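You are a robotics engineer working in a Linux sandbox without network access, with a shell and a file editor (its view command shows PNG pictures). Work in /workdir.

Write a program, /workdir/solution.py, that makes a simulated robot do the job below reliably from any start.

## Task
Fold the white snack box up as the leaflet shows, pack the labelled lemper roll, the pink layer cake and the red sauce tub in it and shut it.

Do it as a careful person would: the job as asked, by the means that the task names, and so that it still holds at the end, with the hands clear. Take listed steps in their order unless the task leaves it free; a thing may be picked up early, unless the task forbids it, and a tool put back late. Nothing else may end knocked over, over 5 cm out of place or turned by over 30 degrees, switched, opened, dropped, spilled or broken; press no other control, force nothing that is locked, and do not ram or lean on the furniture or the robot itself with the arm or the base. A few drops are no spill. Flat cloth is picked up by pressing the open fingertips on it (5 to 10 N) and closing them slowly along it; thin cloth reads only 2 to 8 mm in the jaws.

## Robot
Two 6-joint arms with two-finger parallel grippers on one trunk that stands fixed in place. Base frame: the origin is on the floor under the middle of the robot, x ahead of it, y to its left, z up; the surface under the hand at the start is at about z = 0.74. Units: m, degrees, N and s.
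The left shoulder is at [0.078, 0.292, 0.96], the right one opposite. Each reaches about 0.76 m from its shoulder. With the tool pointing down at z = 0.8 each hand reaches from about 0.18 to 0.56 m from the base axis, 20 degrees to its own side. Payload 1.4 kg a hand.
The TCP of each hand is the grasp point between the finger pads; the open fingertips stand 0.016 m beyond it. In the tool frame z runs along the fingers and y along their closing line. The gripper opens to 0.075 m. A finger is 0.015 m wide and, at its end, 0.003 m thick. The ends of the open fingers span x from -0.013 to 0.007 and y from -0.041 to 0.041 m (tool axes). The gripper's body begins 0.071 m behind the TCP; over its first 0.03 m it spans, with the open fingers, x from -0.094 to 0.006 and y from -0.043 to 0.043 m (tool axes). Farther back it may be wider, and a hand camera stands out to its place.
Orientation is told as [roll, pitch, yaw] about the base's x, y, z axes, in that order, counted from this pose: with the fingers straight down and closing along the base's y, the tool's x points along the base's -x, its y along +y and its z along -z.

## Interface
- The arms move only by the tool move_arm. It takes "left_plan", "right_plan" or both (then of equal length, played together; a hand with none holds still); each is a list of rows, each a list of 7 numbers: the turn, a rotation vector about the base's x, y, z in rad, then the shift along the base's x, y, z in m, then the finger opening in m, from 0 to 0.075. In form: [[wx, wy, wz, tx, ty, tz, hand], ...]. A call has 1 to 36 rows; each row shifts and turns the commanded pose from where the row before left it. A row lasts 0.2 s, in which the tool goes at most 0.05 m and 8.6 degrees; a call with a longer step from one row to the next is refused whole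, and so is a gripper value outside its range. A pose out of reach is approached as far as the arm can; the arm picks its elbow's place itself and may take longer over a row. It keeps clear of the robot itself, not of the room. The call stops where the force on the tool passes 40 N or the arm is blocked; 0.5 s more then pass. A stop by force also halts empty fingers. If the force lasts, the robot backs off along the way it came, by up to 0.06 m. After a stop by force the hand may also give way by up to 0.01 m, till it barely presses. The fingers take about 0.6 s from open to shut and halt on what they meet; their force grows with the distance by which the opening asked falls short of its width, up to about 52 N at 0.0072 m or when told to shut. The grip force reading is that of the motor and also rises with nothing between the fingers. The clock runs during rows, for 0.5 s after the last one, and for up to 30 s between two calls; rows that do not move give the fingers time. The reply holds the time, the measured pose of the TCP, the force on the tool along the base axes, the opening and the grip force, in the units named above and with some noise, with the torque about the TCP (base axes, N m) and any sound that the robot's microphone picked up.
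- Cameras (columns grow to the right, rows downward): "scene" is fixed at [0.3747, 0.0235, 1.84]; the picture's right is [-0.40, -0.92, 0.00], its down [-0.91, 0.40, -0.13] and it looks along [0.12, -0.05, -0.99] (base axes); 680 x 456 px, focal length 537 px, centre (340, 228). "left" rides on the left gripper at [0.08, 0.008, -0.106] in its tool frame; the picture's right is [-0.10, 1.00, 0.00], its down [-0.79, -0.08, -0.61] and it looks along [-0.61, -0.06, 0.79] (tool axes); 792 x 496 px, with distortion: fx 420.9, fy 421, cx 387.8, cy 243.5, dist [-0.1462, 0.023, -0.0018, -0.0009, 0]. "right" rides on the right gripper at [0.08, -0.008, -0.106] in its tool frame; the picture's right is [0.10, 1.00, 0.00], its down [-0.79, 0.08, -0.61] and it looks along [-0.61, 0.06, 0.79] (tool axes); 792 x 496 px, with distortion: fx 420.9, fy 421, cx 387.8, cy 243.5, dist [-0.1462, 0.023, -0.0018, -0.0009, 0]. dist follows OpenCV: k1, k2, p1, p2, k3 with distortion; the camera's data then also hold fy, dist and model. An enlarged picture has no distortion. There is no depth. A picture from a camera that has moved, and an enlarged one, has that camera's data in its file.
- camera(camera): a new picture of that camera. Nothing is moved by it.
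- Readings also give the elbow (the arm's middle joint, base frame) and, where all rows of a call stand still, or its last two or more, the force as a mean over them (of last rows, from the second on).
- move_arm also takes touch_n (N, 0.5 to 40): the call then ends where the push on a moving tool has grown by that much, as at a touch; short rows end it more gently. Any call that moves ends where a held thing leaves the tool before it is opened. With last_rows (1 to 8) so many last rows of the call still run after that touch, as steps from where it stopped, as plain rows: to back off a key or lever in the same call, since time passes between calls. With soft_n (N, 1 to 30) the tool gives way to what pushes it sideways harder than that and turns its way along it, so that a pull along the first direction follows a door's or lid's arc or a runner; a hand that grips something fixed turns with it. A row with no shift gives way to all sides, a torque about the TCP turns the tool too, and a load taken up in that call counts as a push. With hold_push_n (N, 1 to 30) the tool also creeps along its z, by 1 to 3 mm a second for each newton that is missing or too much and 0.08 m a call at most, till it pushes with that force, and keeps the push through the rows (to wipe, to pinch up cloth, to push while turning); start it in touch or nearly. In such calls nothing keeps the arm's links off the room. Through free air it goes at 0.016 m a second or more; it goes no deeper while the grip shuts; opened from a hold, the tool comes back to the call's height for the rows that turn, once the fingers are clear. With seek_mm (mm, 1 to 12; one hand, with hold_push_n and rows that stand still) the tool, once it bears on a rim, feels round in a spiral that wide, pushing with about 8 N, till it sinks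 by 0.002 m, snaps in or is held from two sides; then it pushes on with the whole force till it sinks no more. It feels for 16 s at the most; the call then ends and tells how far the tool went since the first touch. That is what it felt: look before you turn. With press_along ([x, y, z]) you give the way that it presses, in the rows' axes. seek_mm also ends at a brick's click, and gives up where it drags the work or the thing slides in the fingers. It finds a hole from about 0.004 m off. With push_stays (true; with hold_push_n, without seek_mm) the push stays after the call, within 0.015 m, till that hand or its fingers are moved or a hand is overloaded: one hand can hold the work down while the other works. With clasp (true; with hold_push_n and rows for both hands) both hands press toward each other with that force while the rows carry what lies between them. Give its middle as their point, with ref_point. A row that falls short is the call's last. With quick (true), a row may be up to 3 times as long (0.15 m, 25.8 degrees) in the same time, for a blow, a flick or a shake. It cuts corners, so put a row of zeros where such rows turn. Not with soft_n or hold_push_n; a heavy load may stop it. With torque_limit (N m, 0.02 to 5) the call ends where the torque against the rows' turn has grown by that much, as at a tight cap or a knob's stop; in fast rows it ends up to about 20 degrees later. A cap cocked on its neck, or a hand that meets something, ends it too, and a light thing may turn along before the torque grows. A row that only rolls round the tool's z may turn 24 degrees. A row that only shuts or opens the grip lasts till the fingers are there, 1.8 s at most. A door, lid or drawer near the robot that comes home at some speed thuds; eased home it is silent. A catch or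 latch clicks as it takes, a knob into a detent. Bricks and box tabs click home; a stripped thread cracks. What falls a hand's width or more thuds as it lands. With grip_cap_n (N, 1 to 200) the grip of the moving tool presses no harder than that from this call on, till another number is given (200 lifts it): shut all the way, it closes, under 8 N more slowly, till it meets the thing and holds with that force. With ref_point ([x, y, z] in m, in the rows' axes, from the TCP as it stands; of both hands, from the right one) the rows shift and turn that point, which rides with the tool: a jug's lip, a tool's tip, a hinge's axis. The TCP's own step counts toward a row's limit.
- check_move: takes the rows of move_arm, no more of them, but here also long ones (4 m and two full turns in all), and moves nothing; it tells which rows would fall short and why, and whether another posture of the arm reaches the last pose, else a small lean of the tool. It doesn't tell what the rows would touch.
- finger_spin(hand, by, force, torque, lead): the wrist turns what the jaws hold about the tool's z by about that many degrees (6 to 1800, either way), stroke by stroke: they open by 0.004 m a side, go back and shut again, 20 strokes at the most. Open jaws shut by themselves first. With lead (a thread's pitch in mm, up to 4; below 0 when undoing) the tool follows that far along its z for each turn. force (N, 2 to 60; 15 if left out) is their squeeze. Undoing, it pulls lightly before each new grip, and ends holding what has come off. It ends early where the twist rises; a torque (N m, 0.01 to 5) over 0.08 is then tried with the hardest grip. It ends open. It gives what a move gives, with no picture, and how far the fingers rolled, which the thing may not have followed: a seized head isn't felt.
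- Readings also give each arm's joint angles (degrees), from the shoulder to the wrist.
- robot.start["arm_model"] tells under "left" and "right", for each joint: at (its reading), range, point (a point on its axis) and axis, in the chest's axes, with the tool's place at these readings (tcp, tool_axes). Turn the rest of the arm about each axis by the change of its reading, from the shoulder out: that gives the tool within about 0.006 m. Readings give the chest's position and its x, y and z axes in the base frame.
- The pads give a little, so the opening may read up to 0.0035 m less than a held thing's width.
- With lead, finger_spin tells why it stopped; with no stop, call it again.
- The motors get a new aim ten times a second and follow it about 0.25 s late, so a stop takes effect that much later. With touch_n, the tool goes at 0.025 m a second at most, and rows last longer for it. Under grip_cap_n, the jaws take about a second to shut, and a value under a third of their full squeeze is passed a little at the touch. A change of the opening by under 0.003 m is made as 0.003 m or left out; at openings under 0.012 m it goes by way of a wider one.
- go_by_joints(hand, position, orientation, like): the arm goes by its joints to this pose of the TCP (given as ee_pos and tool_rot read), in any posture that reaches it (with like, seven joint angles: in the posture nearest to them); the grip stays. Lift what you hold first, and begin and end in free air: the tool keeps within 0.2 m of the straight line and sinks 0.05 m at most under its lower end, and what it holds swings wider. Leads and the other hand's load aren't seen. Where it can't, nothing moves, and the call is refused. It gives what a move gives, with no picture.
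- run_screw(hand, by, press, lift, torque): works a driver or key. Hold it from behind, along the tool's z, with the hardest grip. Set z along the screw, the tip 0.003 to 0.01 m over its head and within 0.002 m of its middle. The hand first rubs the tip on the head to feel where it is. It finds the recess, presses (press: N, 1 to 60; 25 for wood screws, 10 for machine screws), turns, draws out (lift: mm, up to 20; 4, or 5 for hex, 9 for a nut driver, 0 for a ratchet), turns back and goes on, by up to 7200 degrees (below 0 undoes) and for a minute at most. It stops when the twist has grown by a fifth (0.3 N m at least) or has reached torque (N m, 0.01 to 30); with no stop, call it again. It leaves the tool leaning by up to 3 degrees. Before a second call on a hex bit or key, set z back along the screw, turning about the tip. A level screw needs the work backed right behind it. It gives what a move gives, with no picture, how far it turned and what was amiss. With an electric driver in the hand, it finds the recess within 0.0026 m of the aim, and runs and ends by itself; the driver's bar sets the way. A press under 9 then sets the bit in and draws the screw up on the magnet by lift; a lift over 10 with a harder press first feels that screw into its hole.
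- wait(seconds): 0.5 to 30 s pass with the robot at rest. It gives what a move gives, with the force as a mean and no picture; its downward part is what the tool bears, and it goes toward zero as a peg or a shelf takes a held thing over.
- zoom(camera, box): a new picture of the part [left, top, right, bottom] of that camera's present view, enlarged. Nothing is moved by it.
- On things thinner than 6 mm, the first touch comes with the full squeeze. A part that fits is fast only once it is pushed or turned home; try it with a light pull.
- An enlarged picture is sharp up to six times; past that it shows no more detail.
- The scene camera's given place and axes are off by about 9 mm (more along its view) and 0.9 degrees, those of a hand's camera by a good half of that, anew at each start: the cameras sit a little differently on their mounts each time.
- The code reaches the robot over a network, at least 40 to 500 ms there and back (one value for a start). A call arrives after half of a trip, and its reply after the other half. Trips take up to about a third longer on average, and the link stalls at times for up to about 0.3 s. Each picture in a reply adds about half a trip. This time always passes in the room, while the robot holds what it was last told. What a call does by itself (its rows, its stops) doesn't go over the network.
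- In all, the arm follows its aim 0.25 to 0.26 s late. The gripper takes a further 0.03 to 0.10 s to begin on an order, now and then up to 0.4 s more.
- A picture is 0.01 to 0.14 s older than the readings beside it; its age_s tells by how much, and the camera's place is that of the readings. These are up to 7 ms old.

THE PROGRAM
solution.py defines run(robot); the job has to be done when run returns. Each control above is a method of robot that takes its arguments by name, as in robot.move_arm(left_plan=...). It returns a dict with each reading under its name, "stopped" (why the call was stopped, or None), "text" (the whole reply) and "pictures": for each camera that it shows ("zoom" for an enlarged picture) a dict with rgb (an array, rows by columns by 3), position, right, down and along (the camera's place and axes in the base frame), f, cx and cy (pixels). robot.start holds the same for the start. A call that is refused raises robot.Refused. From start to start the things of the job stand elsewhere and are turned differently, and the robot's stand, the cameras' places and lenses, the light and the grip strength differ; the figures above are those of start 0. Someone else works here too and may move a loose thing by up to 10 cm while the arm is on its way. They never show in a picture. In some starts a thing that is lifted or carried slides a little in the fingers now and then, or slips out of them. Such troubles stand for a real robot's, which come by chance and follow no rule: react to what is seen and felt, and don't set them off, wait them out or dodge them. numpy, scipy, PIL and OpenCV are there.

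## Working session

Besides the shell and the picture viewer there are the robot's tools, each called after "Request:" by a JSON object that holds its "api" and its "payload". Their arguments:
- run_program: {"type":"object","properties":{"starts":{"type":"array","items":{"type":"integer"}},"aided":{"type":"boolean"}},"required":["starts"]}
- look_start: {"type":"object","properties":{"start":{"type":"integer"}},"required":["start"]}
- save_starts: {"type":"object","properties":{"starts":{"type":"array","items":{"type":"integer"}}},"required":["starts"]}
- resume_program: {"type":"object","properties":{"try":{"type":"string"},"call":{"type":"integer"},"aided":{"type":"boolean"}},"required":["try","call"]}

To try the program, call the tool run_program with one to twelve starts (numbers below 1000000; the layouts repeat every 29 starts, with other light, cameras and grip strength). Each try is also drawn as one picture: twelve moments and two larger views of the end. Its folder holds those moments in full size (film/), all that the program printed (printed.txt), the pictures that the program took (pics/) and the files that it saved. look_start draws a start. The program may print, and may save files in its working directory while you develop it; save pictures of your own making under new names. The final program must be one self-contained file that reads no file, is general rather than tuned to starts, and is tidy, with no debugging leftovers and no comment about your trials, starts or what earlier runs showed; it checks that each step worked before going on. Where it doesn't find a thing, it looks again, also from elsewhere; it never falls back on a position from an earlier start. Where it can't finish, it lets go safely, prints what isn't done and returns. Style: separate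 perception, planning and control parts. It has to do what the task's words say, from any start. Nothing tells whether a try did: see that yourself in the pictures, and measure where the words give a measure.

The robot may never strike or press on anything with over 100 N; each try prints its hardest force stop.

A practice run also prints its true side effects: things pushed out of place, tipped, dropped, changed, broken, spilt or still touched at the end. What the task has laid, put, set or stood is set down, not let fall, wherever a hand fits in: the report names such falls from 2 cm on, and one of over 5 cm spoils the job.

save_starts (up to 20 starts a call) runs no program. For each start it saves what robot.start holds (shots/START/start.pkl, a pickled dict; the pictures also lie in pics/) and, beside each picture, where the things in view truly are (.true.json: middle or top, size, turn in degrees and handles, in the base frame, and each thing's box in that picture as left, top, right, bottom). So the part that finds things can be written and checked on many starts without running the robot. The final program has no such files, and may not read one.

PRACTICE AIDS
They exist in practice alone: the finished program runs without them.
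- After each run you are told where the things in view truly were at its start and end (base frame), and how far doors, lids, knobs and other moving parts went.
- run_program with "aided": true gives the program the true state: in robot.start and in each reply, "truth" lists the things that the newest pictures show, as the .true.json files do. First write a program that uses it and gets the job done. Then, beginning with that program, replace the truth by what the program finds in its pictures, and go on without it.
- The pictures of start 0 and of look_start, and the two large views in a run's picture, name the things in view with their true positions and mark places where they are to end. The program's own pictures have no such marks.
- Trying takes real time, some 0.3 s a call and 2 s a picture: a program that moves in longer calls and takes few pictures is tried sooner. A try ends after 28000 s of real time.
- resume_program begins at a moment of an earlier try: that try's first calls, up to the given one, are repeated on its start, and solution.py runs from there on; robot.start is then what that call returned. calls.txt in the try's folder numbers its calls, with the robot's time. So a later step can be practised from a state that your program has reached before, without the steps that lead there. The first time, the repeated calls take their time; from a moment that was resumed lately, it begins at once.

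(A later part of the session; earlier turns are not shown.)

View /workdir/view/a.png

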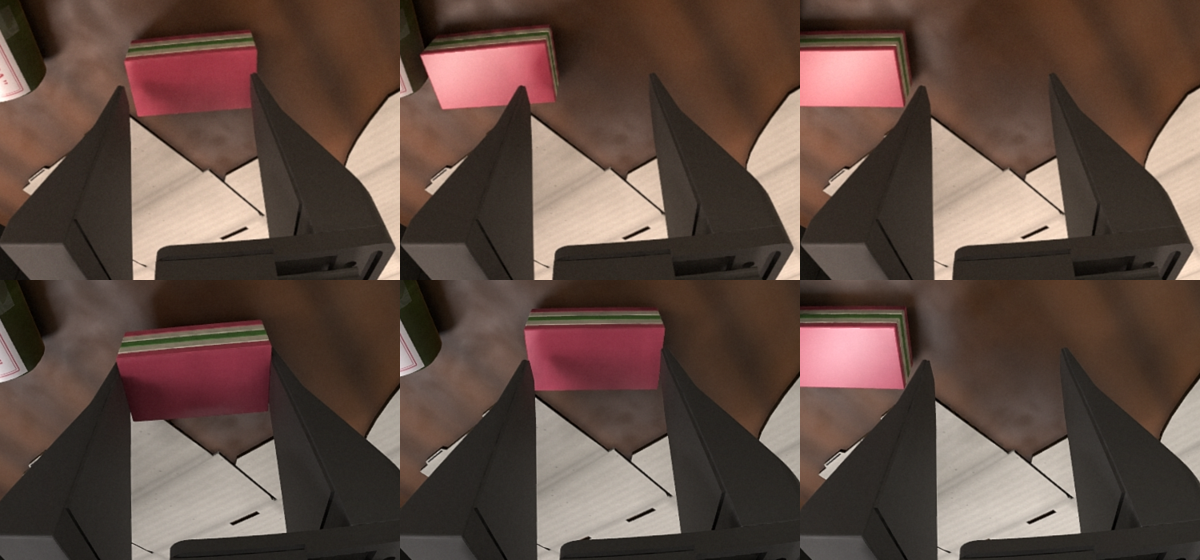

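```bash
cd /workdir && wc src/*.py && cat src/a_*.py src/b_*.py
```

```text
   156    645   4544 src/a_math.py
   242   1484  10817 src/b_model.py
   518   3437  28051 src/c_vision.py
   680   4764  35773 src/d_plan.py
   155    942   8164 src/e_control.py
    94    409   4448 src/f_senses.py
   627   2814  30059 src/g_job.py
  2472  14495 121856 total
import re
from itertools import islice, product

import numpy as np
import cv2
from scipy.spatial import ConvexHull, cKDTree
from scipy.spatial.transform import Rotation

# ----------------------------------------------------------------------------
# Geometry
# ----------------------------------------------------------------------------
MM = 0.001
X, Y, Z = np.eye(3)
HANDS = ('left', 'right')
SIDE = {'left': 1.0, 'right': -1.0}
OTHER = {'left': 'right', 'right': 'left'}
TOOL_DOWN = np.diag([-1.0, 1.0, -1.0])


def vec(*v):
    return np.array(v, float)


def unit(v):
    v = np.asarray(v, float)
    return v / np.linalg.norm(v)


def level(v):
    return v * vec(1, 1, 0)


def bearing(v):
    return np.degrees(np.arctan2(v[1], v[0]))


def sind(a):
    return np.sin(np.radians(a))


def cosd(a):
    return np.cos(np.radians(a))


def wrap(a, period=360.0):
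    return (a + period / 2) % period - period / 2


def exp_rot(w):
    return cv2.Rodrigues(np.asarray(w, float))[0]


def log_rot(R):
    return Rotation.from_matrix(R).as_rotvec()


def turn(axis, degrees):
    return exp_rot(np.asarray(axis, float) * np.radians(degrees))


def rot_x(t):
    c, s = np.cos(t), np.sin(t)
    return np.array([[1.0, 0, 0], [0, c, -s], [0, s, c]])


def rot_y(t):
    c, s = np.cos(t), np.sin(t)
    return np.array([[c, 0, s], [0, 1.0, 0], [-s, 0, c]])


def rot_z(t):
    c, s = np.cos(t), np.sin(t)
    return np.array([[c, -s, 0], [s, c, 0], [0, 0, 1.0]])


def from_rpy(rpy):
    return Rotation.from_euler('xyz', rpy, degrees=True).as_matrix() @ TOOL_DOWN


def to_rpy(R):
    return Rotation.from_matrix(R @ TOOL_DOWN).as_euler('xyz', degrees=True)


def tool_frame(z, x=None, y=None):
    """Tool axes with the fingers along z and the x or y axis as near as may be to the one given."""
    z = unit(z)
    if x is not None:
        x = unit(x - z * np.dot(x, z))
        return np.column_stack([x, np.cross(z, x), z])
    y = unit(y - z * np.dot(y, z))
    return np.column_stack([np.cross(y, z), y, z])


# ----------------------------------------------------------------------------
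# The arms: yaw, shoulder, elbow, wrist pitch, wrist yaw, roll
# ----------------------------------------------------------------------------
UPPER_ARM, FOREARM, FOREARM_BEND, WRIST = 0.264, 0.25224, np.radians(13.76), 0.074
WRIST_TO_TCP = vec(0.0443, 0.0, 0.166)
JOINT_RANGE = np.radians([[-148, 173], [-88, 118], [22, 175], [-88, 88], [2, 178], [-118, 118]])
JOINT_STIFFNESS = vec(80, 80, 80, 10, 10, 10)
JOINT_GIVE = vec(0.0005, 0.0005, 0.0023, 0.009, 0.012, 0.005)
SHOULDER = {hand: vec(0.06, 0.3 * SIDE[hand], 0.96) for hand in HANDS}


def arm_links(hand, q):
    """TCP, tool axes, and a point on and the direction of each joint's axis."""
    s = SIDE[hand]
    p0 = SHOULDER[hand]
    R1 = rot_z(-s * q[0])
    p1 = p0 + 0.02 * R1[:, 0]
    p2 = p1 + UPPER_ARM * (R1 @ rot_y(q[1]))[:, 2]
    p3 = p2 + FOREARM * (R1 @ rot_y(q[1] + q[2] - FOREARM_BEND))[:, 2]
    R4 = R1 @ rot_y(q[1] + q[2] + q[3])
    p4 = p3 + WRIST * R4[:, 2]
    R5 = R4 @ rot_x(-s * (q[4] - np.pi / 2))
    R = R5 @ rot_z(-s * q[5])
    axes = np.array([-s * Z, R1[:, 1], R1[:, 1], R1[:, 1], -s * R4[:, 0], -s * R5[:, 2]])
    return p4 + R @ WRIST_TO_TCP, R, np.array([p0, p1, p2, p3, p4, p4]), axes


def forward(hand, q):
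    return arm_links(hand, q)[:2]


def jacobian(hand, q):
    p, _, points, axes = arm_links(hand, q)
    return np.vstack([np.cross(axes, p - points).T, axes.T])


def inverse(hand, p, R):
    s = SIDE[hand]
    w = p - R @ WRIST_TO_TCP - SHOULDER[hand]
    yaw = np.arctan2(w[1], w[0])
    M = rot_z(-yaw) @ R
    swing = -np.arcsin(np.clip(M[1, 2], -1, 1))
    pitch = np.arctan2(M[0, 2], M[2, 2])
    if pitch < -1.0:
        pitch += 2 * np.pi
    N = rot_x(-swing) @ rot_y(-pitch) @ M
    out = np.hypot(w[0], w[1]) - 0.02 - WRIST * np.sin(pitch)
    up = w[2] - WRIST * np.cos(pitch)
    c = (out ** 2 + up ** 2 - UPPER_ARM ** 2 - FOREARM ** 2) / (2 * UPPER_ARM * FOREARM)
    if abs(c) > 1:
        return None
    bend = np.arccos(c)
    shoulder = np.arctan2(out, up) - np.arctan2(FOREARM * np.sin(bend), UPPER_ARM + FOREARM * c)
    elbow = bend + FOREARM_BEND
    return vec(-s * yaw, shoulder, elbow, pitch - shoulder - elbow, np.pi / 2 - s * swing,
               -s * np.arctan2(N[1, 0], N[0, 0]))


def joint_margin(q):
    """Degrees left to the nearest joint limit; below zero out of reach."""
    if q is None:
        return -99.0
    return np.degrees(min((q - JOINT_RANGE[:, 0]).min(), (JOINT_RANGE[:, 1] - q).min()))


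# ----------------------------------------------------------------------------
# The carton. Its frame: x to the right wall, y to the lid, z up from the table; lengths in mm.
# ----------------------------------------------------------------------------
TABLE = 0.74
HALF_CARD = 1.5


class Panel:
    """One face of the blank: its crease (a point and the direction away from it) and its cut edges."""

    def __init__(self, parent, crease, away, *cuts):
        self.parent = parent
        self.crease = vec(*crease, HALF_CARD)
        self.away = vec(*away, 0)
        self.axis = np.cross(self.away, Z)
        self.cuts = [np.array(c, float) for c in cuts]
        corners = np.vstack(self.cuts).astype(np.float32)
        self.hull = cv2.convexHull(corners, clockwise=False)[:, 0].astype(float)

    def mirrored(self, sx, sy, parent):
        flip = vec(sx, sy)
        cuts = [(c * flip)[::int(sx * sy)] for c in self.cuts]
        return Panel(parent, self.crease[:2] * flip, self.away[:2] * flip, *cuts)


def arc(cx, cy, r, a0, a1, n):
    return [(cx + r * cosd(a), cy + r * sind(a)) for a in np.linspace(a0, a1, n)]


def carton_panels():
    """All panels, parents first. Cut edges run with the card on their left."""
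    slots = [[(x - 2.6, y - 13.1), (x - 2.6, y + 13.1), (x + 2.6, y + 13.1), (x + 2.6, y - 13.1), (x - 2.6, y - 13.1)]
             for x in (-91.3, 91.3) for y in (-32.2, 32.2)]
    corners = [[(98.2 * sx, 61.5 * sy)] for sx in (-1, 1) for sy in (-1, 1)]
    P = {'base': Panel(None, (0, 0), (0, 1), *slots, *corners)}
    P['front'] = Panel('base', (0, -61.5), (0, -1), [(-95, -126), (-11, -126)], arc(0, -126, 11, 180, 0, 7),
                       [(11, -126), (95, -126)], [(95, -61.5)], [(-95, -61.5)])
    P['back'] = Panel('base', (0, 61.5), (0, 1), [(95, 126.5), (87, 126.5)], [(-87, 126.5), (-95, 126.5)],
                      [(95, 61.5)], [(-95, 61.5)])
    P['lid'] = Panel('back', (0, 126.5), (0, 1), [(87, 126.5)], [(-87, 126.5)], [(87, 239.4), (87, 246), (82, 246)],
                     [(-82, 246), (-87, 246), (-87, 239.4)])
    P['flap'] = Panel('lid', (0, 246), (0, 1), [(82, 246)] + arc(60, 282.5, 22, 0, 90, 5)
                      + arc(-60, 282.5, 22, 90, 180, 5) + [(-82, 246)])
    ear = Panel(None, (95, 0), (1, 0), [(95, 64.8), (147.8, 64.8), (151.7, 68.8), (151.7, 108.3), (127, 122), (95, 124)])
    outer = Panel(None, (98.2, 0), (1, 0), [(98.2, -62.9), (163.3, -62.9), (163.3, -58.6)],
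                  [(163.3, 58.6), (163.3, 62.9), (98.2, 62.9)])
    rim = Panel(None, (163.3, 0), (1, 0), [(163.3, -58.6), (170, -58.6)], [(170, 58.6), (163.3, 58.6)])
    tab = [(232, 20.3), (235, 22.3), (235, 42.3), (232, 44.5)]
    inner = Panel(None, (170, 0), (1, 0), [(170, -58.6), (232, -55.7)] + [(x, -y) for x, y in tab[::-1]] + tab
                  + [(232, 55.7), (170, 58.6)])
    wing = Panel(None, (87, 0), (1, 0), [(87, 129.2), (95.3, 130.6), (104.7, 134.6), (114.3, 141.6), (124, 151.7),
                                         (133, 163.2), (142.3, 179.6), (142.3, 219.4), (87, 239.4)])
    for s in (1, -1):
        P['front ear', s] = ear.mirrored(s, -1, 'front')
        P['back ear', s] = ear.mirrored(s, 1, 'back')
        P['outer', s] = outer.mirrored(s, 1, 'base')
        P['rim', s] = rim.mirrored(s, 1, ('outer', s))
        P['inner', s] = inner.mirrored(s, 1, ('rim', s))
        P['wing', s] = wing.mirrored(s, 1, 'lid')
    return P


PANELS = carton_panels()
NAMES = list(PANELS)
CREASES = NAMES[1:]


def creases_above(name):
    return [] if name == 'base' else creases_above(PANELS[name].parent) + [name]


MOVED_BY = np.array([[c in creases_above(n) for c in CREASES] for n in NAMES], float)


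class Carton:
    """Where the carton lies, how far each crease is bent (degrees) and which panel is flat on the table."""

    def __init__(self, centre, yaw, bends=None, flat='base'):
        self.centre = vec(centre[0], centre[1], TABLE)
        self.yaw, self.flat = yaw, flat
        self.bends = dict.fromkeys(CREASES, 0.0) if bends is None else dict(bends)

    def bent(self, bends):
        return Carton(self.centre, self.yaw, {**self.bends, **bends}, self.flat)

    def lying_on(self, flat):
        return Carton(self.centre, self.yaw, self.bends, flat)

    def towards(self, other, share):
        bends = {c: v + share * (other.bends[c] - v) for c, v in self.bends.items()}
        return Carton(self.centre + share * (other.centre - self.centre), self.yaw + share * wrap(other.yaw - self.yaw),
                      bends, self.flat)

    def near(self, other, shift, twist):
        return np.linalg.norm(self.centre - other.centre) < shift and abs(wrap(self.yaw - other.yaw)) < twist

    @property
    def axes(self):
        return rot_z(np.radians(self.yaw))

    def at(self, x, y, z=0.0):
        return self.centre + self.axes @ vec(x, y, z) * MM

    def local(self, p):
        return (p - self.centre) @ self.axes / MM

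    def frames(self):
        """For each panel (R, t): its point p of the flat blank (mm) is at R p MM + t."""
        F = {'base': (self.axes, self.centre)}
        for name in CREASES:
            panel = PANELS[name]
            R, t = F[panel.parent]
            fold = turn(panel.axis, self.bends[name])
            F[name] = (R @ fold, t + R @ (panel.crease - fold @ panel.crease) * MM)
        tip, origin = self.axes @ F[self.flat][0].T, F[self.flat][1]
        return {name: (tip @ R, self.centre + tip @ (t - origin)) for name, (R, t) in F.items()}

    def on(self, name, x, y, z=HALF_CARD):
        R, t = self.frames()[name]
        return R @ vec(x, y, z) * MM + t

    def normal(self, name):
        """The direction in which a panel's inner face looks."""
        return self.frames()[name][0][:, 2]

    def pieces(self):
        """The corners of each panel."""
        return [prism(PANELS[name].hull, 0, 2 * HALF_CARD) * MM @ R.T + t for name, (R, t) in self.frames().items()]


def panel_samples(panel, spacing=9.0):
    rim = [a + (b - a) * t for a, b in zip(panel.hull, np.roll(panel.hull, -1, 0))
           for t in np.arange(0, 1, min(1, spacing / 2 / np.linalg.norm(b - a)))]
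    low, high = panel.hull.min(0), panel.hull.max(0)
    grid = [(x, y) for x in np.arange(low[0], high[0], 2 * spacing) for y in np.arange(low[1], high[1], 2 * spacing)
            if cv2.pointPolygonTest(panel.hull.astype(np.float32), (x, y), False) > 0]
    flat = np.array(rim + grid)
    return np.column_stack([flat, np.full(len(flat), HALF_CARD)]) * MM


PANEL_SAMPLES = {name: panel_samples(panel) for name, panel in PANELS.items()}


def carton_points(carton, without=()):
    return np.vstack([PANEL_SAMPLES[n] @ R.T + t for n, (R, t) in carton.frames().items() if n not in without])


# ----------------------------------------------------------------------------
# The snacks. A snack's frame has x across it, y along it and z up from its foot; lengths in mm.
# ----------------------------------------------------------------------------
def prism(outline, *levels):
    return np.array([(x, y, z) for z in levels for x, y in outline], float)


def oblong(width, length):
    return [(sx * width / 2, sy * length / 2) for sx in (-1, 1) for sy in (-1, 1)]


def disc(diameter):
    return arc(0, 0, diameter / 2, 0, 337.5, 16)


class Snack:
    """Shape and colours of a thing to pack, the grip that it bears (N), and where it stands."""

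    def __init__(self, name, body, face, colour, face_colour, squeeze, foot=0 * Z, yaw=0.0):
        self.name, self.body, self.face, self.colour, self.face_colour = name, body, face, colour, face_colour
        self.squeeze, self.foot, self.yaw = squeeze, foot, yaw

    @property
    def size(self):
        return np.ptp(self.body, axis=0) * MM

    @property
    def round(self):
        return abs(self.size[0] - self.size[1]) < MM

    def at(self, foot, yaw):
        return Snack(**{**vars(self), 'foot': np.array(foot, float), 'yaw': yaw})

    def placed(self, points):
        return points * MM @ rot_z(np.radians(self.yaw)).T + self.foot

    def points(self):
        return piece_points([self.placed(self.body)])


SNACKS = [Snack('lemper roll', np.vstack([prism(oblong(38, 60), 7, 27), prism(oblong(26, 58), 0, 34)]),
                prism(oblong(29, 56), 34), 'green', 'pale', 2.5),
          Snack('layer cake', prism(oblong(32, 60), 0, 22), prism(oblong(32, 60), 22), 'pink', 'pink', 2.0),
          Snack('sauce tub', np.vstack([prism(disc(47), 22, 26), prism(disc(40), 0)]), prism(disc(36), 26), 'red', 'pale', 4.5)]


# ----------------------------------------------------------------------------
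# The robot's shape, as convex pieces given by their corners
# ----------------------------------------------------------------------------
def cuboid(xs, ys, zs):
    return np.array([(x, y, z) for x in xs for y in ys for z in zs], float)


def piece_points(pieces):
    """Corners of convex pieces and points on the lines between them."""
    return np.vstack([(c[:, None] * t + c[::3] * (1 - t)).reshape(-1, 3) for c in pieces for t in (0.2, 0.5, 0.8)] + pieces)


def rod(a, b, radius):
    axis = unit(b - a)
    u = unit(np.cross(axis, X if abs(axis[0]) < 0.7 else Y))
    ring = np.array([cosd(t) * u + sind(t) * np.cross(axis, u) for t in range(0, 360, 45)]) * radius
    return np.vstack([a + ring, b + ring])


FINGER = [np.array([(5, 0, 16), (-8, 0, 15), (6, 3, 15), (-8, 3, 15), (11, 0, -58), (11, 22, -58), (-59, 0, -58), (-59, 16, -58)], float),
          np.array([(11, 0, -58), (11, 22, -58), (-59, 0, -58), (-59, 16, -58), (12, 0, -72), (12, 23, -72), (-90, 0, -72), (-90, 16, -72)], float)]
PALM = [cuboid((-94, 6), (-50, 50), (-95, -71)), rod(vec(-44, 0, -90), vec(-44, 0, -140), 34)]
CAMERA_MOUNT = [rod(vec(-20, 0, -125), vec(85, 0, -118), 7), cuboid((72, 106), (-24, 24), (-136, -102))]


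def gripper_pieces(opening):
    """The gripper's pieces in the tool frame (m): fingers, palm, camera."""
    fingers = [(piece + vec(0, opening / MM / 2, 0)) * vec(1, s, 1) for piece in FINGER for s in (1, -1)]
    return [piece * MM for piece in fingers + PALM + CAMERA_MOUNT]


def slider_piece(opening, hand):
    """The plate that carries one finger and reaches across the hand camera's view."""
    ends = (vec(-38, 24) + opening / MM / 2) * SIDE[hand]
    return cuboid((-20, 12), ends, (-80, -66)) * MM


def arm_pieces(hand, q):
    """Wrist motor, wrist, forearm and upper arm in the base frame."""
    _, _, joints, axes = arm_links(hand, q)
    motor = rod(joints[4] - 0.035 * SIDE[hand] * axes[4], joints[4] + 0.098 * SIDE[hand] * axes[4], 0.036)
    return [motor] + [rod(joints[i], joints[i + 1], 0.048) for i in (3, 2, 1)]


def robot_pieces(hand, q, opening):
    p, R = forward(hand, q)
    return [piece @ R.T + p for piece in gripper_pieces(opening)] + arm_pieces(hand, q)
```

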